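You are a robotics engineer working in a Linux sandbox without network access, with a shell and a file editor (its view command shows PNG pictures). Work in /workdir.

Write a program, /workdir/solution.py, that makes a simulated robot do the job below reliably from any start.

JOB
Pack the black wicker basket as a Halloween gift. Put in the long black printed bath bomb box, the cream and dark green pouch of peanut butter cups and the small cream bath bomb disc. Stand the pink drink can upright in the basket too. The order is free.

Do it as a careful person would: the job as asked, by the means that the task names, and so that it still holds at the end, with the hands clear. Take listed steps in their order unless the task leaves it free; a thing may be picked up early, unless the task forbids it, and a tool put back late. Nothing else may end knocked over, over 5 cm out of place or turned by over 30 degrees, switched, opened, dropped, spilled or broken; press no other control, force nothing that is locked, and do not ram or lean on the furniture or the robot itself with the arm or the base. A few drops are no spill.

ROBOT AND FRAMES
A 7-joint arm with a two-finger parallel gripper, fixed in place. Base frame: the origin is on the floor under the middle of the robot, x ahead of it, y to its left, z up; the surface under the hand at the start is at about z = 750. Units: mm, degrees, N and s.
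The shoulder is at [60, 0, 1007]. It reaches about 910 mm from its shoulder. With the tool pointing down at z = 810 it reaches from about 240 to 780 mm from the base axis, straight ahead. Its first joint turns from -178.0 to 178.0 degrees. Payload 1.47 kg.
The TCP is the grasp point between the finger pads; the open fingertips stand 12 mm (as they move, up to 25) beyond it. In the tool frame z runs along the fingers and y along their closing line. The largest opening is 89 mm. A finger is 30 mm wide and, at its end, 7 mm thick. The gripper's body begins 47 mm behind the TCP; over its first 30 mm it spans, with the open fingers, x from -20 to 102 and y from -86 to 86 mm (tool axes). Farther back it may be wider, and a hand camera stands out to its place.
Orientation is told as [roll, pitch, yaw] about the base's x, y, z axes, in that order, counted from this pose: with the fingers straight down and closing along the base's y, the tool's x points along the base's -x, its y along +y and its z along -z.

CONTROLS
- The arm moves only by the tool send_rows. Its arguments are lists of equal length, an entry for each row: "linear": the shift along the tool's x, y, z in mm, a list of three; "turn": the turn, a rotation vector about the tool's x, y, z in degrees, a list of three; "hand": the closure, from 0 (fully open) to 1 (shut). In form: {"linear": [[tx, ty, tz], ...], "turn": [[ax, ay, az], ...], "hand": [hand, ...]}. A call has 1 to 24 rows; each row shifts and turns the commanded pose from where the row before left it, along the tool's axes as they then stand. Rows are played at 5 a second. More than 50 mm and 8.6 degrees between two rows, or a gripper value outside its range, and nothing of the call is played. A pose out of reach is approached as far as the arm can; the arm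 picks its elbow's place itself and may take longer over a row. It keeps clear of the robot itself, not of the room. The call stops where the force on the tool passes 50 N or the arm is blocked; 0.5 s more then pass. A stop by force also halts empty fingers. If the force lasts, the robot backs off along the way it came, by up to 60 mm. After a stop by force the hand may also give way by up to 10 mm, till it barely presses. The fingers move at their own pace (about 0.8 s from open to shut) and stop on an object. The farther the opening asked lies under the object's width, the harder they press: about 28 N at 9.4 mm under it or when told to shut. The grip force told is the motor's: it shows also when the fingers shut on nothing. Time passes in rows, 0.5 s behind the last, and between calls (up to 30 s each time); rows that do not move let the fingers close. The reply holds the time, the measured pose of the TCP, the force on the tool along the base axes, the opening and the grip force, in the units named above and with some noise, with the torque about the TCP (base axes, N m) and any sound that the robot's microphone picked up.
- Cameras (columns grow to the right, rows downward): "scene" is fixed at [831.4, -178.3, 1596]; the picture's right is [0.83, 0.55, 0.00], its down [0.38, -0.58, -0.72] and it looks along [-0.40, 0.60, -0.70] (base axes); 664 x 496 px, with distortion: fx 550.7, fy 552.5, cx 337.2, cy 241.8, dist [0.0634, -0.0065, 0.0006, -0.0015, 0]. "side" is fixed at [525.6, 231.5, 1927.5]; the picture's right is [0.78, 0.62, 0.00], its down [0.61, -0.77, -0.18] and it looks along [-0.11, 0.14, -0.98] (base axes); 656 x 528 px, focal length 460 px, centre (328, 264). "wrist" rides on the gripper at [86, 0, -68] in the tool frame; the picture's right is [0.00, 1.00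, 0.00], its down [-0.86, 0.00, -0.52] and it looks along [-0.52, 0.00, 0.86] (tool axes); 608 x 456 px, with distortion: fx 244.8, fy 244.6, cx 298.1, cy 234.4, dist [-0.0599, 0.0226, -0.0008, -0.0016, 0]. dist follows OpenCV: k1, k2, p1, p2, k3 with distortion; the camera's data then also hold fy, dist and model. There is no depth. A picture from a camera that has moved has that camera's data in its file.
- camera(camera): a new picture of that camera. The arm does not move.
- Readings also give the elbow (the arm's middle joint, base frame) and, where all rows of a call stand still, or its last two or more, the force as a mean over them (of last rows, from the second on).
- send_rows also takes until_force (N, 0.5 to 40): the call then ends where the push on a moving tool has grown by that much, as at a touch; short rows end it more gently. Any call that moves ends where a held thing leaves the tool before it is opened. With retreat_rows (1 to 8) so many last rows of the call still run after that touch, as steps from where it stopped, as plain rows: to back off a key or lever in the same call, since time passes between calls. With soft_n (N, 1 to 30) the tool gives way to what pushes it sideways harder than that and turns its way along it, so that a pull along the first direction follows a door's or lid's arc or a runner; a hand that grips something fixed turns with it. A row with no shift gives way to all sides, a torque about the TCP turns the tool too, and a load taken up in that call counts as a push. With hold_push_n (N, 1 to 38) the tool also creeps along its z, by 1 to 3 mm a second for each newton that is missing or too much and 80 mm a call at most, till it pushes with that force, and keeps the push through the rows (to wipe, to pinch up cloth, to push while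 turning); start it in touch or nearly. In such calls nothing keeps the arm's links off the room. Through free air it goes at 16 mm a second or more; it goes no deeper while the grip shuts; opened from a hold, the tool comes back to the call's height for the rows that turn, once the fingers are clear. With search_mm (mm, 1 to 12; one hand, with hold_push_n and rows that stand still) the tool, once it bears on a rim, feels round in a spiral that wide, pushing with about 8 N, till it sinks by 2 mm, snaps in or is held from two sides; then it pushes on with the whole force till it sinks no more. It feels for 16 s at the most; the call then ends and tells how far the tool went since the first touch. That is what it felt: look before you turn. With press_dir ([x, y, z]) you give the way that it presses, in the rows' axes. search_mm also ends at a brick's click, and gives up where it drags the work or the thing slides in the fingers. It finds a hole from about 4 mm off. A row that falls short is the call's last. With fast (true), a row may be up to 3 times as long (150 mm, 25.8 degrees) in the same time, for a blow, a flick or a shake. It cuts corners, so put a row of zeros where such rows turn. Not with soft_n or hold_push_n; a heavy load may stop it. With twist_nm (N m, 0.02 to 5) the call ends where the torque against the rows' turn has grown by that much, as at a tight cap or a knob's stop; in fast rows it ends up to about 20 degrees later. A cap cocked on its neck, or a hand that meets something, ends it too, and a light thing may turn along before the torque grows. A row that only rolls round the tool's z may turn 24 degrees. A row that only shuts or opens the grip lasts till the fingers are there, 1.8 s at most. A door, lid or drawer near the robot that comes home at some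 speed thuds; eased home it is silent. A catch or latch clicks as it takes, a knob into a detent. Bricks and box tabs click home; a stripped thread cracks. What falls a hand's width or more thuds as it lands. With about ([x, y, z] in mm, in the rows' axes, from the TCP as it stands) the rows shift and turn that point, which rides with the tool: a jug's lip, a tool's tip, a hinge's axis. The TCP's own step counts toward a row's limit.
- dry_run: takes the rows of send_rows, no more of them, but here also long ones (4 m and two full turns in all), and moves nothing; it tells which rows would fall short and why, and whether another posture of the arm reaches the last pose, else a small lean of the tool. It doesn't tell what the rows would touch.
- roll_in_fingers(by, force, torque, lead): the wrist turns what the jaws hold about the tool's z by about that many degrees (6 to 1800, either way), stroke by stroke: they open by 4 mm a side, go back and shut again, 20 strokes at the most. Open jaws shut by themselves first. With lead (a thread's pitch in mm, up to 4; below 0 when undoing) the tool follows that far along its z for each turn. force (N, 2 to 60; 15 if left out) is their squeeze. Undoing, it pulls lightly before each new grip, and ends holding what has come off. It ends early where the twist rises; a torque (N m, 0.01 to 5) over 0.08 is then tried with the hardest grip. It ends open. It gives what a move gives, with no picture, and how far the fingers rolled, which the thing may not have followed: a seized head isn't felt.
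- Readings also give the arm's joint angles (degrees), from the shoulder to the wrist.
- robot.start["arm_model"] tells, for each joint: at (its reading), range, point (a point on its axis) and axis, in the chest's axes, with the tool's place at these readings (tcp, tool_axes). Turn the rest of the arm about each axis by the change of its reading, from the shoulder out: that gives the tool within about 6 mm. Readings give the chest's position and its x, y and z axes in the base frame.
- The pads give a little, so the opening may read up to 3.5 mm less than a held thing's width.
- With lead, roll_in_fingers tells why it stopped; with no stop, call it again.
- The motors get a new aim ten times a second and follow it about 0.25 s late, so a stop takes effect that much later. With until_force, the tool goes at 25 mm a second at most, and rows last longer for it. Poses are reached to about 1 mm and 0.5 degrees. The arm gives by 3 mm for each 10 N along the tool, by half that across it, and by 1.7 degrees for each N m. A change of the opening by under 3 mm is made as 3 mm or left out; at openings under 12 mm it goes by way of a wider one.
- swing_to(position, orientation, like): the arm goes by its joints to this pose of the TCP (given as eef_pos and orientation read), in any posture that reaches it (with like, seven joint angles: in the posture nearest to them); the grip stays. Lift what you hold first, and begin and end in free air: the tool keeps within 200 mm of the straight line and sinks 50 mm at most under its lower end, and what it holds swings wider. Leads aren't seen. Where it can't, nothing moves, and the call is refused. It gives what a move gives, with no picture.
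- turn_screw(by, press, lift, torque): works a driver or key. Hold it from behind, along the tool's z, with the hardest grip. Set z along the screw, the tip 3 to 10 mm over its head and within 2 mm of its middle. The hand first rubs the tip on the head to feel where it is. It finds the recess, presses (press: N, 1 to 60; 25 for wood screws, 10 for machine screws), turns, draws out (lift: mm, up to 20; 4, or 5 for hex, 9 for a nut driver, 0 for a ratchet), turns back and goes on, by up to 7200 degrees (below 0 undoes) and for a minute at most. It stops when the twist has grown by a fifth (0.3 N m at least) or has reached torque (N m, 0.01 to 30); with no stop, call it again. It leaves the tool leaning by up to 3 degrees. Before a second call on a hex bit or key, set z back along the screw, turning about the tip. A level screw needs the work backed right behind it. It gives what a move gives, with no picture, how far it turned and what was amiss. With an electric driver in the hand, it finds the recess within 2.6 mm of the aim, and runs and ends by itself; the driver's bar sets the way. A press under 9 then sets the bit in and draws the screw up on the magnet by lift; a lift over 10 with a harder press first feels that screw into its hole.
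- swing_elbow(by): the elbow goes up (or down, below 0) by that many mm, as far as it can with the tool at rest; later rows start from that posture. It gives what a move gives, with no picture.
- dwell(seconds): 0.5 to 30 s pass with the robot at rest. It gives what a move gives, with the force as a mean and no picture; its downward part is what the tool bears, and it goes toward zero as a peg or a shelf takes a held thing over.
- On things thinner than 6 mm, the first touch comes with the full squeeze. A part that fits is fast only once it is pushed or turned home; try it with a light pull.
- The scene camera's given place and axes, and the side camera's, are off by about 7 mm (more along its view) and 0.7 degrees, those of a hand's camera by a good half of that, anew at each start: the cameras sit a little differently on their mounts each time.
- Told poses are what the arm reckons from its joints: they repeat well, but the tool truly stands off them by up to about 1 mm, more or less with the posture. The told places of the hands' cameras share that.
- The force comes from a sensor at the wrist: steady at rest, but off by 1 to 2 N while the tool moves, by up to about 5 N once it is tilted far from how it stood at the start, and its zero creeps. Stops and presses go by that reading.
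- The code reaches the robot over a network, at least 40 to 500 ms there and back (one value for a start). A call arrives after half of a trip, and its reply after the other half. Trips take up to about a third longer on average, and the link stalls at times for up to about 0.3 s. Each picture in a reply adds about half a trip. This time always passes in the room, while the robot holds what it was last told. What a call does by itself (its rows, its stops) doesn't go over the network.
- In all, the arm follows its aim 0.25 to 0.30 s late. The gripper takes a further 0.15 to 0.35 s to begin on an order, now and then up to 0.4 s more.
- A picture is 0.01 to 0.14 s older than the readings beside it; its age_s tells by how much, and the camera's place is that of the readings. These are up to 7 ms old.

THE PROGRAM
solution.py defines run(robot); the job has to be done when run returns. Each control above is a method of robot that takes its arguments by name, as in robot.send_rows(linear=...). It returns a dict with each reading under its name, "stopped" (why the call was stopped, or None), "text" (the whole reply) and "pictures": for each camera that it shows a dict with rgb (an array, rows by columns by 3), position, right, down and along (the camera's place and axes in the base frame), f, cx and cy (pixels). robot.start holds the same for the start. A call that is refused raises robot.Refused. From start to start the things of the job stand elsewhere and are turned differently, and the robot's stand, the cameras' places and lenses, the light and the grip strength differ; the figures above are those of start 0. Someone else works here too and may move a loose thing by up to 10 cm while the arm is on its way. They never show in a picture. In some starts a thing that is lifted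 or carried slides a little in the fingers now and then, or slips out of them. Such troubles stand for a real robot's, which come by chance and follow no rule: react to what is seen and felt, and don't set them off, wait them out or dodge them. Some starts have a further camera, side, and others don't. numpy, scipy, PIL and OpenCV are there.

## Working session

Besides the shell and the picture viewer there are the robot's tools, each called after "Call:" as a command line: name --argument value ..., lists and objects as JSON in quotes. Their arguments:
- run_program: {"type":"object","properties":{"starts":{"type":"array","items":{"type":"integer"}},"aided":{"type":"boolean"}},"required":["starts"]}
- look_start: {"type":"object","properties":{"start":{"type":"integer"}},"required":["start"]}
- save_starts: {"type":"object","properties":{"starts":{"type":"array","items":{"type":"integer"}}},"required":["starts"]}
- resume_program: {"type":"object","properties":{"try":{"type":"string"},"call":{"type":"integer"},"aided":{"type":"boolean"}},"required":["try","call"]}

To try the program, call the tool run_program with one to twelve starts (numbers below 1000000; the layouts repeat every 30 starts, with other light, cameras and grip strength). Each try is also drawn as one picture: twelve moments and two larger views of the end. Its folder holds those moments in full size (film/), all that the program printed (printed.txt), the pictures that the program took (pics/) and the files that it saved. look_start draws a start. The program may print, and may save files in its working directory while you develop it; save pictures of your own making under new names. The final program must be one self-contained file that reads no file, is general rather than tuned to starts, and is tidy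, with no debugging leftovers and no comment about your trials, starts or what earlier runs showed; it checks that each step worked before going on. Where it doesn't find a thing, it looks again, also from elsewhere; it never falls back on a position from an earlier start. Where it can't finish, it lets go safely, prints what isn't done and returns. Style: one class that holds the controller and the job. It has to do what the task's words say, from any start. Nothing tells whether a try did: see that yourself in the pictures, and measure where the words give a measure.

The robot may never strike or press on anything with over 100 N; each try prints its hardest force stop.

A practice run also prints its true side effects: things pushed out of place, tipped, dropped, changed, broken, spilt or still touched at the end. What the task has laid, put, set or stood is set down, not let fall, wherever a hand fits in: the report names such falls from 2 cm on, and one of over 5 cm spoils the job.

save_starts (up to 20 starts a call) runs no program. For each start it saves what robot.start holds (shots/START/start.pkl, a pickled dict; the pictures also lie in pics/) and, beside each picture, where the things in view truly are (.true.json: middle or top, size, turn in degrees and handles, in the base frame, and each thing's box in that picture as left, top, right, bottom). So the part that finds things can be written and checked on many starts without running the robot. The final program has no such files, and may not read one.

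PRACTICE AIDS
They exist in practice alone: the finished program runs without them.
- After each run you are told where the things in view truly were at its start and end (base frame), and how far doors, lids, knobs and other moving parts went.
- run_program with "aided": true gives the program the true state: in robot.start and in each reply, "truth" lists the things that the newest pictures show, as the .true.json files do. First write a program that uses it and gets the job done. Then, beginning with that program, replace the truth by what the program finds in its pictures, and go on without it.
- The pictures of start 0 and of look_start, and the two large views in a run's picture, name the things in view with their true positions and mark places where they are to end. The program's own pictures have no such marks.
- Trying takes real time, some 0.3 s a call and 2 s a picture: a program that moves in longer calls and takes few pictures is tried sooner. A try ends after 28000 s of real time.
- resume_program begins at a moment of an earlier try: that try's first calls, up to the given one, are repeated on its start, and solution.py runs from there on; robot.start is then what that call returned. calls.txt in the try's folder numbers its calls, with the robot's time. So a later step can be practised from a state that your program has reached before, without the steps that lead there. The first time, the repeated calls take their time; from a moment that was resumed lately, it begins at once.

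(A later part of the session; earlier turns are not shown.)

```bash
cd /workdir && ls && wc -l core.py && sed -n 1,420p core.py
```

```text
cache
calib.pkl
calib.py
colstat.py
core.py
core_v0.py
core_v1.py
core_v10.py
core_v2.py
core_v3.py
core_v4.py
core_v5.py
core_v6.py
core_v7.py
core_v8.py
core_v9.py
drop.py
e1.py
e2.py
e3.py
e_s1.py
e_s2.py
e_s3.py
e_s4.py
e_s5.py
exp_base.py
exp_box.py
exp_lie.py
exp_pouch.py
exp_snag.py
exp_snag_base.py
f.sh
final_v7.py
fitshape.py
geo.py
hullshape.py
key.sh
key2.sh
lib.py
mc.txt
mc9.txt
mk.sh
mont.py
off.py
pic.py
pics
runs
sets.py
shots
slips.py
solution.py
st.py
start0
summ.py
t_10.py
t_c1.py
t_c2.py
t_c3.py
t_c4.py
t_c5.py
t_c6.py
t_can.py
t_can2.py
t_close.py
t_col.py
t_exp.py
t_find.py
t_l1.py
t_lie.py
t_light.py
t_mc.py
t_mc2.py
t_mc3.py
t_ov.py
t_perc.py
t_plan.py
t_plan2.py
t_pouch.py
t_raise.py
t_raise2.py
t_rec.py
t_s1.py
t_tip.py
t_tip2.py
t_top.py
t_u1.py
t_w2.py
t_wall.py
tail.py
un.py
v
wall.py
wall1.txt
wall2.py
wall2.txt
wall3.txt
1364 core.py
"""Pack the Halloween basket: bath bomb disc, bath bomb box, drink can (upright) and pouch.

The hand's camera surveys the table. Shape models are fitted to the outlines in its pictures,
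and everything else on the table becomes a height map. Each thing is then gripped, carried and
set down along a path that is checked for reach and room, and the basket is looked at again.
Lengths are in mm, angles in degrees, forces in N.
"""
import contextlib
import itertools
from collections import Counter
from types import SimpleNamespace as Record

import cv2
import numpy as np
from scipy.optimize import least_squares
from scipy.spatial import ConvexHull
from scipy.spatial.transform import Rotation


# ---------------------------------------------------------------- geometry helpers

def unit(v):
    return v / np.maximum(np.linalg.norm(v, axis=-1, keepdims=True), 1e-9)


def dot(a, b):
    return np.sum(a * b, axis=-1)


def turn(axes, degrees):
    return Rotation.from_euler(axes, degrees, degrees=True).as_matrix()


def wrap(degrees, period=360):
    return (degrees + period / 2) % period - period / 2


def ramp(x, zero, one):
    return np.clip((x - zero) / (one - zero), 0, 1)


def round_kernel(radius):
    return cv2.getStructuringElement(cv2.MORPH_ELLIPSE, (2 * radius + 1, 2 * radius + 1))


def corners(xs, ys, zs):
    return np.array(list(itertools.product(xs, ys, zs)), float)


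def circle(radius, z):
    a = np.radians(np.arange(0, 360, 18))
    return np.c_[radius * np.cos(a), radius * np.sin(a), np.full(len(a), z)]


def rounded_rectangle(half_x, half_y, radius, z):
    a = np.radians([0, 30, 60, 90])
    quarter = np.c_[half_x - radius + radius * np.cos(a), half_y - radius + radius * np.sin(a)]
    return np.array([[sx * x, sy * y, z] for sx in (-1, 1) for sy in (-1, 1) for x, y in quarter])


def lens(half_x, back, front, seam, z):
    """Cross-section of the pouch: two arcs that meet in its side seams."""
    t = np.array([-1, -0.75, -0.4, 0, 0.4, 0.75, 1])
    return np.array([[half_x * s, seam + (y - seam) * (1 - s * s), z] for s in t for y in (back, front)])


def skin(parts, spacing):
    """Points spread over the surfaces of convex parts."""
    points = []
    for part in parts:
        for a, b, c in part[ConvexHull(part).simplices]:
            n = int(max(np.linalg.norm([b - a, c - a, c - b], axis=1)) / spacing * 2) + 1
            i, j = np.triu_indices(n + 1)
            points.append(a + np.outer(i, b - a) / n + np.outer(n - j, c - a) / n)
    points = np.concatenate(list(parts) + points)
    keep = np.unique(np.round(points / spacing), axis=0, return_index=True)[1]
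    return np.concatenate(list(parts) + [points[keep]])


# ---------------------------------------------------------------- the robot

SHOULDER = np.array([60.0, 0.0, 1007.0])
UPPER_ARM, FOREARM = 297.7, 351.2
WRIST_BACK, WRIST_SIDE = 247.0, 76.0   # from the TCP to the middle of the wrist
MAX_SPAN, MIN_SPAN = 641.0, 215.0      # usable distances from shoulder to wrist
HAND_DOWN = np.diag([-1.0, 1.0, -1.0])
FULL_OPENING = 89.0
UP = np.array([0.0, 0.0, 1.0])
HAND_BODY = [
    np.r_[corners((-20, 20), (-52, 52), (-47,)), corners((-36, 36), (-52, 52), (-100, -150))],
    np.r_[circle(50, -150), circle(55, -290)],                    # wrist
    corners((-58, -30), (-20, 20), (-85, -165)),                  # box on the hand's back
    corners((66, 108), (-20, 20), (-100, -48)),                   # camera
    np.r_[corners((75, 105), (-10, 10), (-100,)), corners((30, 55), (-10, 10), (-160,))],
]


def finger_parts(opening):
    """Convex parts of both fingers and their links, in the tool frame."""
    pad = opening / 2
    joint = -91 + np.sqrt(55**2 - (pad - 9) ** 2)
    parts = []
    for s in (-1, 1):
        tip = corners((-15, 15), (s * pad, s * (pad + 7)), (joint + 61,))
        root = corners((-15, 15), (s * pad, s * (pad + 13)), (joint + 24,))
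        knob = corners((-16, 16), (s * (pad + 33),), (joint + 13,))
        knuckle = corners((-16, 16), (s * (pad + 12), s * (pad + 41)), (joint,))
        pivot = corners((-17, 17), (s * 20, s * 52), (-97,))
        parts += [np.r_[tip, root], np.r_[root, knob, knuckle], np.r_[knuckle, pivot]]
    return parts


def posture(pos, rot):
    """Elbow-up joint angles for tool poses, and the wrist's place as seen from the shoulder."""
    x, z = rot[..., 0], rot[..., 2]
    wrist = back = pos - WRIST_BACK * z - SHOULDER
    for _ in range(8):
        span = np.clip(np.linalg.norm(wrist, axis=-1), 60, UPPER_ARM + FOREARM - 0.01)
        swing = np.arctan2(wrist[..., 1], wrist[..., 0])
        rise = np.arctan2(wrist[..., 2], np.hypot(wrist[..., 0], wrist[..., 1]))
        upper = rise + np.arccos((UPPER_ARM**2 + span**2 - FOREARM**2) / (2 * UPPER_ARM * span))
        lower = rise - np.arccos((FOREARM**2 + span**2 - UPPER_ARM**2) / (2 * FOREARM * span)) - np.radians(12.75)
        fore = np.stack([np.cos(lower) * np.cos(swing), np.cos(lower) * np.sin(swing), np.sin(lower)], -1)
        side = np.stack([-np.sin(swing), np.cos(swing), 0 * swing], -1)
        ahead = unit(np.cross(z, side))
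        bend = dot(fore, ahead)[..., None]
        sideways = fore - dot(fore, z)[..., None] * z - bend * ahead
        out = unit(ahead * (bend**2 + 0.02) + sideways * bend)    # damped where the wrist is straight
        wrist = back - WRIST_SIDE * out
    hinge = np.cross(out, z)
    shoulder = np.radians(79.84) - upper
    joints = [swing, shoulder, 0 * swing, np.pi / 2 - shoulder - lower,
              np.arctan2(dot(np.cross(side, hinge), fore), dot(side, hinge)),
              np.arctan2(dot(fore, out), dot(fore, z)),
              np.arctan2(dot(np.cross(out, x), z), dot(out, x))]
    return np.degrees(np.stack(joints, -1)), wrist


def reachable(pos, rot):
    joints, wrist = posture(pos, rot)
    span = np.linalg.norm(wrist, axis=-1)
    return ((span < MAX_SPAN) & (span > MIN_SPAN) & (np.hypot(wrist[..., 0], wrist[..., 1]) > 170)
            & (wrist[..., 2] > -90) & (abs(joints[..., 0]) < 125) & (abs(joints[..., 4]) < 100)
            & (joints[..., 5] > -15) & (joints[..., 5] < 135) & (abs(joints[..., 6]) < 165))


def drawn_in(pos, rot):
    """The tool positions, moved towards the robot as far as the arm's length needs."""
    pos = np.array(pos, float)
    inward = -unit((pos - SHOULDER) * [1, 1, 0])
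    for _ in range(12):
        excess = np.linalg.norm(posture(pos, rot)[1], axis=-1) - (MAX_SPAN - 1)
        if np.all(excess < 0.3):
            break
        pos += inward * np.maximum(excess, 0)[..., None]
    return pos


# ---------------------------------------------------------------- the things

TABLE_Z = 750.0
BASKET_FLOOR_Z = 756.0
RIM_HEIGHT, HANDLE_HEIGHT = 144.0, 193.0
_POUCH_TOP = np.r_[lens(78, -14, 28, -1, 28), lens(82, 14, 19, -3, 97.5)]

# Convex parts of each thing as it stands, about its middle, with x along its length.
SHAPES = {
    "basket": [np.r_[rounded_rectangle(163, 113, 22, -72), rounded_rectangle(184, 134, 22, 64),
                     rounded_rectangle(180, 130, 22, 72)]],
    "disc": [(np.r_[circle(25, -8), circle(25, 8)][:, [0, 2, 1]] - [0, 0, 1.5]).clip([-25, -8, -23.5])],
    "box": [corners((-126, 126), (-18, 18), (-54, 54))],
    "can": [np.r_[circle(27, -57.5), circle(33, -50), circle(33, 44), circle(27, 57.5)]],
    "pouch": [np.r_[lens(70, -26, 30, 0, -97.5), lens(75, -35, 37, 0, -40), lens(78, -14, 28, -1, 28)],
              _POUCH_TOP[_POUCH_TOP[:, 0] <= 0], _POUCH_TOP[_POUCH_TOP[:, 0] >= 0]],
}
TITLES = {"disc": "bath bomb disc", "box": "bath bomb box", "can": "drink can",
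          "pouch": "pouch of peanut butter cups", "basket": "basket"}

# The ways a thing can rest: its turn from standing, its middle's height, the period of its yaw.
RESTS = {
    "basket": {"standing": (np.eye(3), 72, 180)},
    "disc": {"standing": (np.eye(3), 23.5, 180), "lying": (turn("x", 90), 8, 15)},
    "box": {"standing": (np.eye(3), 54, 180), "lying": (turn("x", 90), 18, 180)},
    "can": {"standing": (np.eye(3), 57.5, 15), "lying": (turn("y", 90), 33, 180)},
    "pouch": {"standing": (np.eye(3), 97.5, 360), "lying": (turn("x", 94), 30, 360)},
}


def grip_kind(width, opening, height, top, **choices):
    """A way to grip: the thing's width there, the opening to come with, the TCP's height over the ground,
    and the height that the hand's body has to clear.

    The choices, in the thing's frame: yaws of the fingers' flat sides, tilts of the hand in that plane, leans
    and skews out of it and an offset aside (which the thing follows as the fingers close), offsets along it,
    how much higher the grip may be, the rest in which the thing is set down, and what this way costs extra.
    """
    usual = dict(yaws=(0, 180), tilts=range(-40, 41, 5), leans=(0,), skews=(0,), aside=0, along=(0,), slack=12,
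                 ends="standing", extra=0)
    return Record(width=width, opening=opening, height=height, top=top, **{**usual, **choices})


ANY_YAW, ANY_LEAN = range(0, 360, 15), range(-30, 31, 3)
UNDER_RIM = dict(tilts=range(-35, -14, 5), along=(0, -9), extra=70)    # slanting in under the basket's rim
GRIPS = {
    ("disc", "standing"): [grip_kind(16, 48, 33, 47), grip_kind(50, 76, 31, 47, yaws=(90, 270)),
                           grip_kind(16, 64, 33, 47, skews=(-30, -15, 15, 30)),
                           grip_kind(16, 56, 33, 0, skews=range(-45, 46, 15), **UNDER_RIM),
                           grip_kind(50, 70, 31, 0, yaws=(90, 270), **UNDER_RIM)],
    ("disc", "lying"): [grip_kind(50, 76, 26, 16, yaws=ANY_YAW, ends="lying"),
                        grip_kind(50, 70, 26, 0, yaws=ANY_YAW, ends="lying", **UNDER_RIM)],
    ("box", "standing"): [grip_kind(36, 76, 80, 108, leans=ANY_LEAN, along=(0, -25, 25)),
                          grip_kind(36, 54, 80, 108, along=(0, -25, 25), slack=16, extra=40)],
    ("can", "standing"): [grip_kind(66, 89, 85, 115, yaws=ANY_YAW),
                          grip_kind(66, 89, 85, 0, yaws=ANY_YAW, **UNDER_RIM)],
    ("can", "lying"): [grip_kind(66, 89, 35, 0, yaws=(0,), tilts=range(35, 61, 5), along=(22,)),
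                       grip_kind(66, 80, 35, 66, leans=range(-30, 31, 10), along=(0, -20, 20), ends="lying",
                                 extra=200)],
    ("pouch", "standing"): [grip_kind(2, 89, 177, 195, leans=ANY_LEAN, slack=4),
                            grip_kind(2, 89, 177, 195, leans=ANY_LEAN, skews=(-25, -18, -10, 10, 18, 25), aside=5,
                                      tilts=range(-45, 46, 5), slack=8)],
}
RAISING_GRIP = np.array([22, 0, 2]), turn("y", 45) @ HAND_DOWN    # on the lying can, from its top end

# The fingertips' way (along, outwards, up) from their touch on the edge of the lying box till it stands.
TIPPING_STROKE = np.r_[[[0, 0, -3.5], [0, 12, -3], [0, 24, -5]], np.linspace([0, 36, -27], [0, 46, -24], 4)]
# The hand's poses for that: its spin from having the camera outwards, its lean outwards, and its opening.
TIPPING_HANDS = [(0, 10, 24), (0, 20, 24), (45, 22, 0), (90, 22, 0), (90, 31, 0)]

# Where each thing is meant to stand (along and across the basket, turn), in the order of packing.
SLOTS = {"disc": (-85, -48, 0), "box": (0, -19, -9), "can": (-76, 59, 0), "pouch": (66, 49, -9)}

# Viewpoints of the survey: azimuth from the table's middle, radius, height, tilt and roll.
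SURVEY = ([(a, 450, 1230, 33, 0) for a in (-60, -20, 20, 60)] + [(a, 660, 1190, 28, 0) for a in (51, 17, -17, -51)]
          + [(-25, 520, 1150, 5, -100), (25, 520, 1150, 5, 100)])

# The map of the table: square cells, rows along y and columns along x.
CELL = 4.0
MAP_ORIGIN = np.array([-500.0, -1100.0])
MAP_SIZE = (425, 550)
MAP_X, MAP_Y = np.meshgrid(MAP_ORIGIN[0] + CELL * np.arange(MAP_SIZE[0]),
                           MAP_ORIGIN[1] + CELL * np.arange(MAP_SIZE[1]))
MAP_RADIUS = np.hypot(MAP_X - SHOULDER[0], MAP_Y - SHOULDER[1])
LEVEL, LEVELS = 6.0, 70       # the room above the table is mapped in layers
TRAVEL_Z = 1130.0             # the empty hand swings at this height or above
CARRY_GAPS = {"disc": 22, "can": 35, "box": 47, "pouch": 47}    # room under a carried thing, which may slide down


def placed(name, rest, xy, yaw, inside=False):
    """A thing resting on the table or on the basket's floor."""
    tipped, height, _ = RESTS[name][rest]
    c, s = np.cos(np.radians(yaw)), np.sin(np.radians(yaw))
    frame = np.array([[c, -s, 0], [s, c, 0], [0, 0, 1]])
    ground = BASKET_FLOOR_Z if inside else TABLE_Z
    return Record(name=name, rest=rest, yaw=yaw, inside=inside, ground=ground, frame=frame,
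                  rot=frame @ tipped, pos=np.array([xy[0], xy[1], ground + height]))


def parts_of(thing):
    return [part @ thing.rot.T + thing.pos for part in SHAPES[thing.name]]


def visible_parts(thing):
    """The parts that stand out in a picture: of the black box in the black basket, only its printed top."""
    parts = parts_of(thing)
    if thing.name == "box" and thing.inside:
        return [parts[0][parts[0][:, 2] > thing.pos[2]]]
    return parts


def to_cells(points):
    return np.round((points[..., :2] - MAP_ORIGIN) / CELL).astype(np.int32)


def covers(region, points):
    """Whether all the points lie over that region of the map."""
    return region[tuple(to_cells(points).clip(0, np.array(MAP_SIZE) - 1).T[::-1])].all()


def bearing(point):
    return np.degrees(np.arctan2(point[1] - SHOULDER[1], point[0] - SHOULDER[0]))


def viewpoint(azimuth, radius, z, tilt, roll=0):
    """A tool pose over the table. Rolled by 0, the camera is on the hand's far side; tilted by 31, it looks down."""
    pos = SHOULDER * [1, 1, 0] + turn("z", azimuth) @ [radius, 0, z]
    return pos, turn("z", azimuth + roll) @ turn("y", -tilt) @ turn("z", 180) @ HAND_DOWN


def upward(pos, rot, z):
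    """The path straight up to height z, as far as the arm's length lets it be straight."""
    rises = np.linspace(0, max(z - pos[2], 0), 2 + int(max(z - pos[2], 0) / 25))
    rots = np.tile(rot, (len(rises), 1, 1))
    return drawn_in(pos + np.outer(rises, UP), rots), rots


def across(start, goal, long_way):
    """The path between two tool poses, round the robot; the hand spins the short or the long way."""
    change = goal[1] @ start[1].T
    x, y, z, w = Rotation.from_matrix(change).as_quat()
    spin = wrap(2 * np.degrees(np.arctan2(z, w)))
    tip = Rotation.from_matrix(turn("z", -spin) @ change).as_rotvec()
    spin -= 360 * np.sign(spin) * long_way
    t = np.linspace(0, 1, 2 + int(max(np.linalg.norm(goal[0] - start[0]) / 25, abs(spin) / 6,
                                      np.degrees(np.linalg.norm(tip)) / 3)))
    rots = turn("z", spin * t[:, None]) @ Rotation.from_rotvec(np.outer(t, tip)).as_matrix() @ start[1]
    ends = [[bearing(p), np.hypot(*(p - SHOULDER)[:2]), p[2]] for p in (start[0], goal[0])]
    azimuth, radius, z = np.linspace(*ends, len(t)).T
    pos = np.c_[radius * np.cos(np.radians(azimuth)), radius * np.sin(np.radians(azimuth)), z] + SHOULDER * [1, 1, 0]
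    return drawn_in(pos, rots), rots


def joined(*paths):
    return tuple(np.concatenate(halves) for halves in zip(*paths))


def part_of(path, start, end):
    return path[0][start:end], path[1][start:end]


def backward(path):
    return path[0][::-1], path[1][::-1]


def swept(points, path):
    """Points of the tool frame at each pose of the path."""
    return points @ path[1].transpose(0, 2, 1) + path[0][:, None]


def squeeze(room, wanted):
    """The cost of having less room than wanted."""
    return np.where(room < 1, np.inf, 150 * np.maximum(1 - room / wanted, 0) ** 2)


def wrist_cost(pos, rot):
    """The cost of having the last joint far round."""
    roll = abs(posture(pos, rot)[0][..., 6])
    return 0.1 * roll + 1.5 * np.maximum(roll - 140, 0)


class Setback(Exception):
    """A step did not go as planned; the scene has to be looked at afresh."""


class BasketPacker:
    def __init__(self, robot):
        self.robot = robot
        self.note(robot.start)
        self.closure = 0.0
        self.mount = None                     # correction of the hand camera's told pose
        self.cloth_colours = {}               # per camera, as last seen
        self.scene_views = []                 # the table as the survey found it
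        self.things = {}
        self.basket = None
        self.held = None
        self.snagged = False
        self.table = None
        self.clutter = None
        self.skins = {name: skin(parts, 10) for name, parts in SHAPES.items() if name != "basket"}
        self.handled = Counter()              # how often each thing has been gripped
        self.shifted = Counter()              # how often it has been carried to another spot on the table
        self.missed = Counter()               # how many surveys in a row have not found it
        self.fallen = set()                   # the things that have slipped out and not been set down since
        self.left_fallen = set()              # those that seem to lie in the basket, out of the fingers' reach
        self.confirmed = set()                # the things that have been seen in the basket
        self.idle_looks = 0                   # surveys since the last grip
        self.last_seen = {}
        self.hand_skins = {}
        self.room_map = None

    # ------------------------------------------------------------ pictures

    def look(self):
        """A view from the hand's camera, without what the hand hides."""
        hidden = [part @ self.rot.T + self.pos for part in finger_parts(self.opening) + HAND_BODY[:1]]
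        return self.make_view("wrist", self.robot.camera(camera="wrist"), hidden)

    def look_at_scene(self):
        return self.make_view("scene", self.robot.camera(camera="scene"))

    def make_view(self, camera, reply, hidden=()):
        """An undistorted picture with its colour classes; hidden are parts that block the view."""
        picture = reply["pictures"][camera]
        lens_matrix = np.array([[picture["f"], 0, picture["cx"]],
                                [0, picture.get("fy", picture["f"]), picture["cy"]], [0, 0, 1]])
        rgb = np.ascontiguousarray(picture["rgb"], np.uint8)
        rgb = cv2.undistort(rgb, lens_matrix, np.array(picture.get("dist", [0] * 5), float))
        view = Record(camera=camera, rgb=rgb, lens=lens_matrix, hidden=hidden,
                      told_eye=np.array(picture["position"], float),
                      told_axes=np.c_[picture["right"], picture["down"], picture["along"]])
        self.classify(view)
        self.aim(view)
        return view

    def aim(self, view):
        """Set the view's projection from the mount correction, and mask what the hand hides."""
        mount = np.zeros(6) if self.mount is None or view.camera != "wrist" else self.mount
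        view.eye = view.told_eye + view.told_axes @ mount[:3]
        view.project = view.lens @ (view.told_axes @ Rotation.from_rotvec(mount[3:], degrees=True).as_matrix()).T
        view.free = (view.rgb.max(axis=2) > 0) & ~self.mask(view, view.hidden, 22 if self.mount is None else 9)

    def classify(self, view):
        """Soft colour classes of the pixels, with the yellow cloth as the reference for the light."""
        rgb = view.rgb.astype(np.float32) + 1
        red, green, blue = rgb.transpose(2, 0, 1)
        yellow = (blue < 0.33 * green) & (green > 0.68 * red) & (green < 1.05 * red) & (red > 70)
        if yellow.sum() > 8000:    # the camera flattens highlights, so dim and bright pixels have their own cast
            reds, casts = red[yellow], (green / red / 0.84)[yellow]
            dim = reds <= max(200, np.percentile(reds, 3))
            self.cloth_colours[view.camera] = np.median(reds), np.median(casts[dim]), np.median(casts)
        cloth_red, dim_cast, bright_cast = map(float, self.cloth_colours.get(view.camera, (190, 1, 1)))
        cast = dim_cast + (bright_cast - dim_cast) * ramp(red, 200, max(cloth_red, 210))
        g, b = green / red / cast, blue / green / cast
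        light = np.maximum(red, green) / cloth_red
        view.cloth = ramp(b, 0.55, 0.25) * ramp(g, 0.66, 0.74) * ramp(g, 1.02, 0.95) * ramp(light, 0.3, 0.5)
        view.dark = ramp(light, 0.55, 0.3) * (1 - view.cloth)
        pale = ramp(b, 0.25, 0.55) * ramp(light, 0.3, 0.45)
        view.green = pale * ramp(g - 0.3 * b, 0.74, 0.8) * ramp(red, 250, 235)
        view.cream = pale * ramp(g - 0.17 * b, 0.7, 0.745) * (1 - view.green)
        view.ivory = ramp(b, 0.25, 0.45) * ramp(light, 0.3, 0.45) * ramp(g - 0.17 * b, 0.67, 0.72) * (1 - view.green)
        view.teal = ramp(g, 1.05, 1.2) * ramp(light, 0.65, 0.5) * ramp(light, 0.08, 0.14)
```

```bash
cd /workdir && sed -n 420,720p core.py
```

```text
        view.teal = ramp(g, 1.05, 1.2) * ramp(light, 0.65, 0.5) * ramp(light, 0.08, 0.14)
        view.pink = ramp(g - 0.2 * b, 0.65, 0.6) * ramp(b, 0.45, 0.65) * ramp(light, 0.3, 0.45)
        view.orange = ramp(g, 0.72, 0.62) * ramp(b, 0.65, 0.45) * ramp(light, 0.3, 0.45)

    @staticmethod
    def outlines(view, parts):
        """The parts' convex outlines in the picture, in sixteenths of a pixel."""
        outlines = []
        for part in parts:
            q = (part - view.eye) @ view.project.T
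            if q[:, 2].max() > 10:
                pixels = q[:, :2] / np.maximum(q[:, 2:], 10)
                outlines.append(cv2.convexHull(np.round(pixels * 16).astype(np.int32)))
        return outlines

    def mask(self, view, parts, grow=0):
        mask = np.zeros(view.rgb.shape[:2], np.uint8)
        for outline in self.outlines(view, parts):
            cv2.fillConvexPoly(mask, outline, 1, cv2.LINE_8, 4)
        return (cv2.dilate(mask, round_kernel(grow)) if grow else mask) > 0

    @staticmethod
    def on_map(view, image, z, interpolation=cv2.INTER_LINEAR):
        """The image laid onto the map, as if all that it shows were at height z."""
        cell_to_ray = np.c_[[CELL, 0, 0], [0, CELL, 0], np.r_[MAP_ORIGIN, z] - view.eye]
        ahead = view.project[2] @ cell_to_ray
        laid = cv2.warpPerspective(image, view.project @ cell_to_ray, MAP_SIZE,
                                   flags=interpolation | cv2.WARP_INVERSE_MAP)
        return laid * (np.add.outer(ahead[1] * np.arange(MAP_SIZE[1]), ahead[0] * np.arange(MAP_SIZE[0]))
                       + ahead[2] > 10)

    def calibrate(self, views):
        """Correct the camera's mount so that features seen in two views have rays that meet."""
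        sift, features = cv2.SIFT_create(1500, contrastThreshold=0.02), []
        for view in views:
            points, descriptors = sift.detectAndCompute(cv2.cvtColor(view.rgb, cv2.COLOR_RGB2GRAY),
                                                        view.free.astype(np.uint8))
            rays = np.array([[*p.pt, 1] for p in points]).reshape(-1, 3) @ np.linalg.inv(view.lens).T
            features.append((rays, descriptors))
        pairs = []
        for (i, (rays_i, of_i)), (j, (rays_j, of_j)) in itertools.combinations(enumerate(features), 2):
            if min(len(rays_i), len(rays_j)) > 2:
                pairs += [(i, j, *rays_i[a.queryIdx], *rays_j[a.trainIdx])
                          for a, b in cv2.BFMatcher().knnMatch(of_i, of_j, k=2) if a.distance < 0.7 * b.distance]
        if len(pairs) < 60:
            return
        pairs = np.array(pairs)
        first, second = pairs[:, 0].astype(int), pairs[:, 1].astype(int)
        told_axes, told_eyes = np.array([v.told_axes for v in views]), np.array([v.told_eye for v in views])

        def misses(mount):
            axes = told_axes @ Rotation.from_rotvec(mount[3:], degrees=True).as_matrix()
            eyes = told_eyes + told_axes @ mount[:3]
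            ray_a = np.einsum("nij,nj->ni", axes[first], pairs[:, 2:5])
            ray_b = np.einsum("nij,nj->ni", axes[second], pairs[:, 5:8])
            normal_a, normal_b = (np.cross(eyes[second] - eyes[first], ray) for ray in (ray_a, ray_b))
            spread = np.sqrt(dot(normal_a, normal_a) + dot(normal_b, normal_b))
            return views[0].lens[0, 0] * dot(normal_a, ray_b) / spread

        sound = abs(misses(np.zeros(6))) < 4
        likely_size = np.array([4, 4, 4, 0.4, 0.4, 0.4])
        self.mount = least_squares(lambda mount: np.r_[misses(mount)[sound], 0.3 * mount / likely_size],
                                   np.zeros(6), loss="cauchy", f_scale=0.4).x
        for view in views:
            self.aim(view)

    # ------------------------------------------------------------ finding things

    def evidence(self, view, name, inside):
        """Per pixel, how much it speaks for (up to 1) or against (down to -1) showing the thing."""
        def kernel(mm):
            return round_kernel(int(round(mm * view.lens[0, 0] / max(view.eye[2] - TABLE_Z - 100, 120))))

        def in_basket(half_u, half_v, height):
            level = rounded_rectangle(half_u, half_v, 15, TABLE_Z + height - self.basket.pos[2])
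            return self.mask(view, [level @ self.basket.rot.T + self.basket.pos])

        seen, ground = view.free, view.cloth
        if inside:
            others = [part for t in self.things.values() if t.inside and t.name != name for part in parts_of(t)]
            seen = seen & in_basket(171, 121, RIM_HEIGHT) & ~self.mask(view, others, 4)
            ground = np.maximum(view.cloth, view.dark)
        if name == "basket":
            own, gaps = np.maximum(view.dark, view.orange * cv2.dilate(view.dark, round_kernel(3))), 5
            ground = np.maximum(ground, 0.5)
        elif name == "box" and inside:
            seen = seen & in_basket(150, 100, 6)
            prints = cv2.morphologyEx(np.float32(view.dark < 0.9), cv2.MORPH_TOPHAT, kernel(12)) * seen
            own, gaps = cv2.dilate(prints, kernel(9)), 14
        elif name == "box":
            own, gaps = view.dark, 9
        elif name == "can":
            own, gaps = np.minimum(view.pink + view.cream + 0.6 * view.orange * (not inside), 1), 3
        elif name == "pouch":
            own, gaps = np.minimum(view.cream + view.teal, 1), 6
        else:
            own, gaps = view.ivory, 0
        own = cv2.morphologyEx(own * seen, cv2.MORPH_CLOSE, kernel(gaps))
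        if name != "basket" and not inside:
            hull = self.mask(view, parts_of(self.basket), 2)
            seen = seen & ~(hull if name == "box" else hull & (own < 0.5))
        value = np.float32((own - (1 - own) * (0.3 + 0.7 * ground)) * seen)
        return Record(view=view, seen=seen, value=value, smooth=cv2.GaussianBlur(value, (0, 0), 1.5))

    def support(self, clues, thing):
        """The evidence summed over the thing's outlines in all views."""
        total, parts = 0.0, visible_parts(thing)
        for clue in clues:
            outlines = self.outlines(clue.view, parts)
            if not outlines:
                continue
            points = np.concatenate(outlines)[:, 0] // 16
            left, top = np.maximum(points.min(axis=0) - 1, 0)
            right, bottom = np.maximum(points.max(axis=0) + 3, 0)
            window = clue.smooth[top:bottom, left:right]
            if window.size:
                cover = np.zeros(window.shape, np.uint8)
                for outline in outlines:
                    cv2.fillConvexPoly(cover, outline - 16 * np.int32([left, top]), 255, cv2.LINE_AA, 4)
                total += float(np.vdot(window, cover)) / 255
        return total

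    def refine(self, clues, thing, steps=(8, 4, 2, 1)):
        """Shift and turn the thing till its outlines have the best support, and rate the fit."""
        tipped, _, period = RESTS[thing.name][thing.rest]
        turn_per_mm = 57.3 / np.abs(np.concatenate(SHAPES[thing.name]) @ tipped.T)[:, :2].max()
        moves = [(1, 0, 0), (-1, 0, 0), (0, 1, 0), (0, -1, 0)]
        if period >= 180:
            moves += [(0, 0, turn_per_mm), (0, 0, -turn_per_mm)]
        best = self.support(clues, thing)
        for step in steps:
            for _ in range(12):
                before = best
                for along, across, yaw in moves:
                    tried = placed(thing.name, thing.rest, thing.pos + thing.frame @ [step * along, step * across, 0],
                                   thing.yaw + step * yaw, thing.inside)
                    score = self.support(clues, tried)
                    if score > best + 0.05:
                        thing, best = tried, score
                if best == before:
                    break
        return self.rate(clues, thing)

    def rate(self, clues, thing):
        """Give the thing a quality: its colour within its outlines, and bare ground just outside them."""
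        within, around = [], []
        for clue in clues:
            view, parts = clue.view, visible_parts(thing)
            pixels_per_mm = view.lens[0, 0] / np.linalg.norm(thing.pos - view.eye)
            ring = (self.mask(view, parts, 2 + int(11 * pixels_per_mm))
                    & ~self.mask(view, parts, 1 + int(2 * pixels_per_mm)))
            cover, value = self.mask(view, parts) & clue.seen, clue.value
            if thing.name == "can":    # its metal lid may look dark
                lid = self.mask(view, [circle(27, 57.5) @ thing.rot.T + thing.pos])
                value = np.where(lid, np.maximum(value, 0.5 - 1.5 * view.cloth), value)
            within.append([layer[cover] for layer in (value, view.pink, view.green, view.cloth)])
            around.append(clue.value[ring & clue.seen])
        within, around = np.concatenate(within, axis=1), np.concatenate(around)
        thing.pixels = within.shape[1]
        thing.fill, thing.pink, thing.green, thing.bare = within.sum(axis=1) / (thing.pixels + 20)
        thing.spill = (around + 1).sum() / (2 * len(around) + 1)
        thing.quality = thing.fill - thing.spill
        return thing

    @staticmethod
    def pink_shade(views, can, end):
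        """How light the pink is round one end (1 or -1) of the can: its shoulder is lighter than its foot."""
        ring = np.concatenate([circle(32, end * z) for z in range(43, 54, 2)])
        points, shades = ring @ can.rot.T + can.pos, [0]
        for view in views:
            facing = dot(ring * [1, 1, 0] @ can.rot.T, unit(view.eye - points)) > 12
            q = (points[facing] - view.eye) @ view.project.T
            pixels = np.round(q[:, :2] / np.maximum(q[:, 2:], 10)).astype(int)
            at = tuple(pixels[((pixels >= 0) & (pixels < view.free.shape[::-1])).all(axis=1)].T[::-1])
            shades += list(view.rgb[at][view.free[at] & (view.pink[at] > 0.5), 1])
        return np.median(shades)

    def search(self, views, name, inside):
        """Fits of the thing at its most likely places, on the table or in the basket."""
        clues = [self.evidence(view, name, inside) for view in views]
        region = self.table & (MAP_RADIUS < 1000)
        if name != "basket":
            u, v = self.basket_coordinates(self.basket)
            within = (abs(u) < 160) & (abs(v) < 110)
            region = within if inside else region & ~within
        fits = []
        for rest, (_, height, period) in RESTS[name].items():
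            z = (BASKET_FLOOR_Z if inside else TABLE_Z) + height
            votes = sum(self.on_map(clue.view, clue.value, z) for clue in clues)
            voters = sum(self.on_map(clue.view, clue.seen.astype(np.float32), z) for clue in clues)
            votes = (votes / (voters + 0.5)).astype(np.float32)
            yaws = np.arange(0, min(period, 180), 15)
            matches = np.array([cv2.filter2D(votes, -1, self.footprint_kernel(name, rest, yaw)) for yaw in yaws])
            match = np.where(region, matches.max(axis=0), -9)
            for _ in range(8 if name == "disc" else 4):
                row, column = np.unravel_index(match.argmax(), match.shape)
                xy, yaw = (MAP_X[row, column], MAP_Y[row, column]), yaws[matches[:, row, column].argmax()]
                fits += [self.refine(clues, placed(name, rest, xy, yaw + flip, inside))
                         for flip in range(0, max(period, 180), 180)]
                match[np.hypot(MAP_X - xy[0], MAP_Y - xy[1]) < 70] = -9
        return [fit for fit in fits if covers(region, fit.pos)]

    @staticmethod
    def footprint_kernel(name, rest, yaw):
        """A filter that answers to the thing's footprint standing out from its surroundings."""
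        points = np.concatenate(parts_of(placed(name, rest, (0, 0), yaw)))[:, :2] / CELL
        half = int(np.abs(points).max()) + 6
        inner = np.zeros((2 * half + 1, 2 * half + 1), np.uint8)
        cv2.fillConvexPoly(inner, cv2.convexHull(np.round(points + half).astype(np.int32)), 1)
        ring = cv2.dilate(inner, round_kernel(5)) - cv2.dilate(inner, round_kernel(1))
        return (inner / inner.sum() - 0.6 * ring / ring.sum()).astype(np.float32)

    @staticmethod
    def basket_coordinates(basket):
        x, y = MAP_X - basket.pos[0], MAP_Y - basket.pos[1]
        return x * basket.frame[0, 0] + y * basket.frame[1, 0], x * basket.frame[0, 1] + y * basket.frame[1, 1]

    def cloth_cells(self, views):
        cells = sum(self.on_map(view, (view.cloth > 0.5) * view.free * np.float32(1), TABLE_Z) for view in views)
        return cv2.morphologyEx((cells > 0.5).astype(np.uint8), cv2.MORPH_OPEN, round_kernel(4)) > 0

    def map_table(self, views):
        table = np.zeros(MAP_X.shape, np.uint8)
        cloth = cv2.findNonZero(self.cloth_cells(views).astype(np.uint8))
        if cloth is not None:
            cv2.fillConvexPoly(table, cv2.convexHull(cloth), 1)
        self.table = table > 0

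    def map_clutter(self, views):
        """Heights of whatever else is on the table: columns that no view sees the cloth through."""
        known = [part for thing in (self.basket, *self.things.values()) for part in parts_of(thing)]
        known += [corners((u - 8, u + 8), (-62, 62), (60, HANDLE_HEIGHT - 70)) @ self.basket.rot.T + self.basket.pos
                  for u in (-180, 180)]
        verdicts = []
        for view in views:
            cloth = cv2.morphologyEx((view.cloth > 0.6).astype(np.uint8), cv2.MORPH_OPEN, round_kernel(2))
            verdicts.append((1 + cloth) * (view.free & ~self.mask(view, known, 4)).astype(np.uint8))
        standing = cv2.erode(self.table.astype(np.uint8), round_kernel(4)) > 0
        self.clutter = np.zeros(MAP_X.shape, np.float32)
        for z in np.arange(TABLE_Z + 10, TABLE_Z + 380, 10):
            standing &= np.max([self.on_map(view, verdict, z, cv2.INTER_NEAREST)
                                for view, verdict in zip(views, verdicts)], axis=0) == 1
            standing = cv2.morphologyEx(standing.astype(np.uint8), cv2.MORPH_OPEN, round_kernel(1)) > 0
            self.clutter[standing] = z + 10

    @staticmethod
    def belief(fit, expected):
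        """The fit's quality, less what speaks against it: its colours, lying, being far off or far from expected."""
        near = 0 if expected is None else ramp(np.hypot(*(fit.pos - expected)[:2]), 300, 130)
        belief = fit.quality + 0.12 * near - 0.2 * ramp(np.hypot(*(fit.pos - SHOULDER)[:2]), 860, 1000)
        if fit.rest == "lying":
            belief -= 0.32 - 0.2 * near
        if fit.name == "can":
            belief -= ramp(fit.pink - 0.13 * (fit.rest == "lying"), 0.5, 0.7) + 0.5 * ramp(fit.pink, 0.1, 0)
        if fit.name == "pouch":
            belief -= ramp(fit.green, 0.25, 0.5)
        if fit.name == "disc":    # a gift tag has the colour of its shaded side, but is larger
            belief -= 0.25 * ramp(fit.spill, 0.2, 0.35)
        return belief

    def find(self, name, table_views, basket_views=()):
        """The most believable fit of the thing on the table or in the basket, or None."""
        def belief(fit):
            return self.belief(fit, self.last_seen.get(name))

        fits = self.search(table_views, name, False)
        if name in self.handled and all(belief(fit) < 0.4 for fit in fits):    # fits in the basket are less sure
            fits += self.search(basket_views, name, True)
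        if all(belief(fit) < 0.25 for fit in fits):
            return None
        best = max(fits, key=belief)
        self.last_seen[name] = best.pos
        if (name, best.rest) == ("can", "lying"):
            views = basket_views if best.inside else table_views
            if self.pink_shade(views, best, 1) < self.pink_shade(views, best, -1):
                return self.refit(views, placed(name, "lying", best.pos, best.yaw + 180, best.inside))
        return best

    def refit(self, views, thing):
        return self.refine([self.evidence(view, thing.name, thing.inside) for view in views], thing, (4, 2, 1))

    def survey(self, offset):
        """Look over the whole table, and find the basket, the things and the clutter."""
        edge = np.where(self.table, MAP_RADIUS, np.inf).argmin()
        middle = bearing((MAP_X.flat[edge], MAP_Y.flat[edge]) if self.table.any() else self.pos) + offset
        views, self.scene_views = [], []
        for azimuth, *rest in SURVEY:
            self.swing(*viewpoint(np.clip(middle + azimuth, -108, 108), *rest))
            views.append(self.look())
            if abs(azimuth) >= 60:
                self.scene_views.append(self.look_at_scene())
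        if self.mount is None:
            self.calibrate(views)
        self.map_table(views)
        basket = self.find("basket", views)
        if basket is None:
            raise Setback("the basket was not found")
        self.set_basket(basket)
        basket_views = self.inspect() if self.handled else ()
        self.things = {name: thing for name, thing in self.things.items() if thing.inside}
        for name in ("pouch", "can", "disc", "box"):
```

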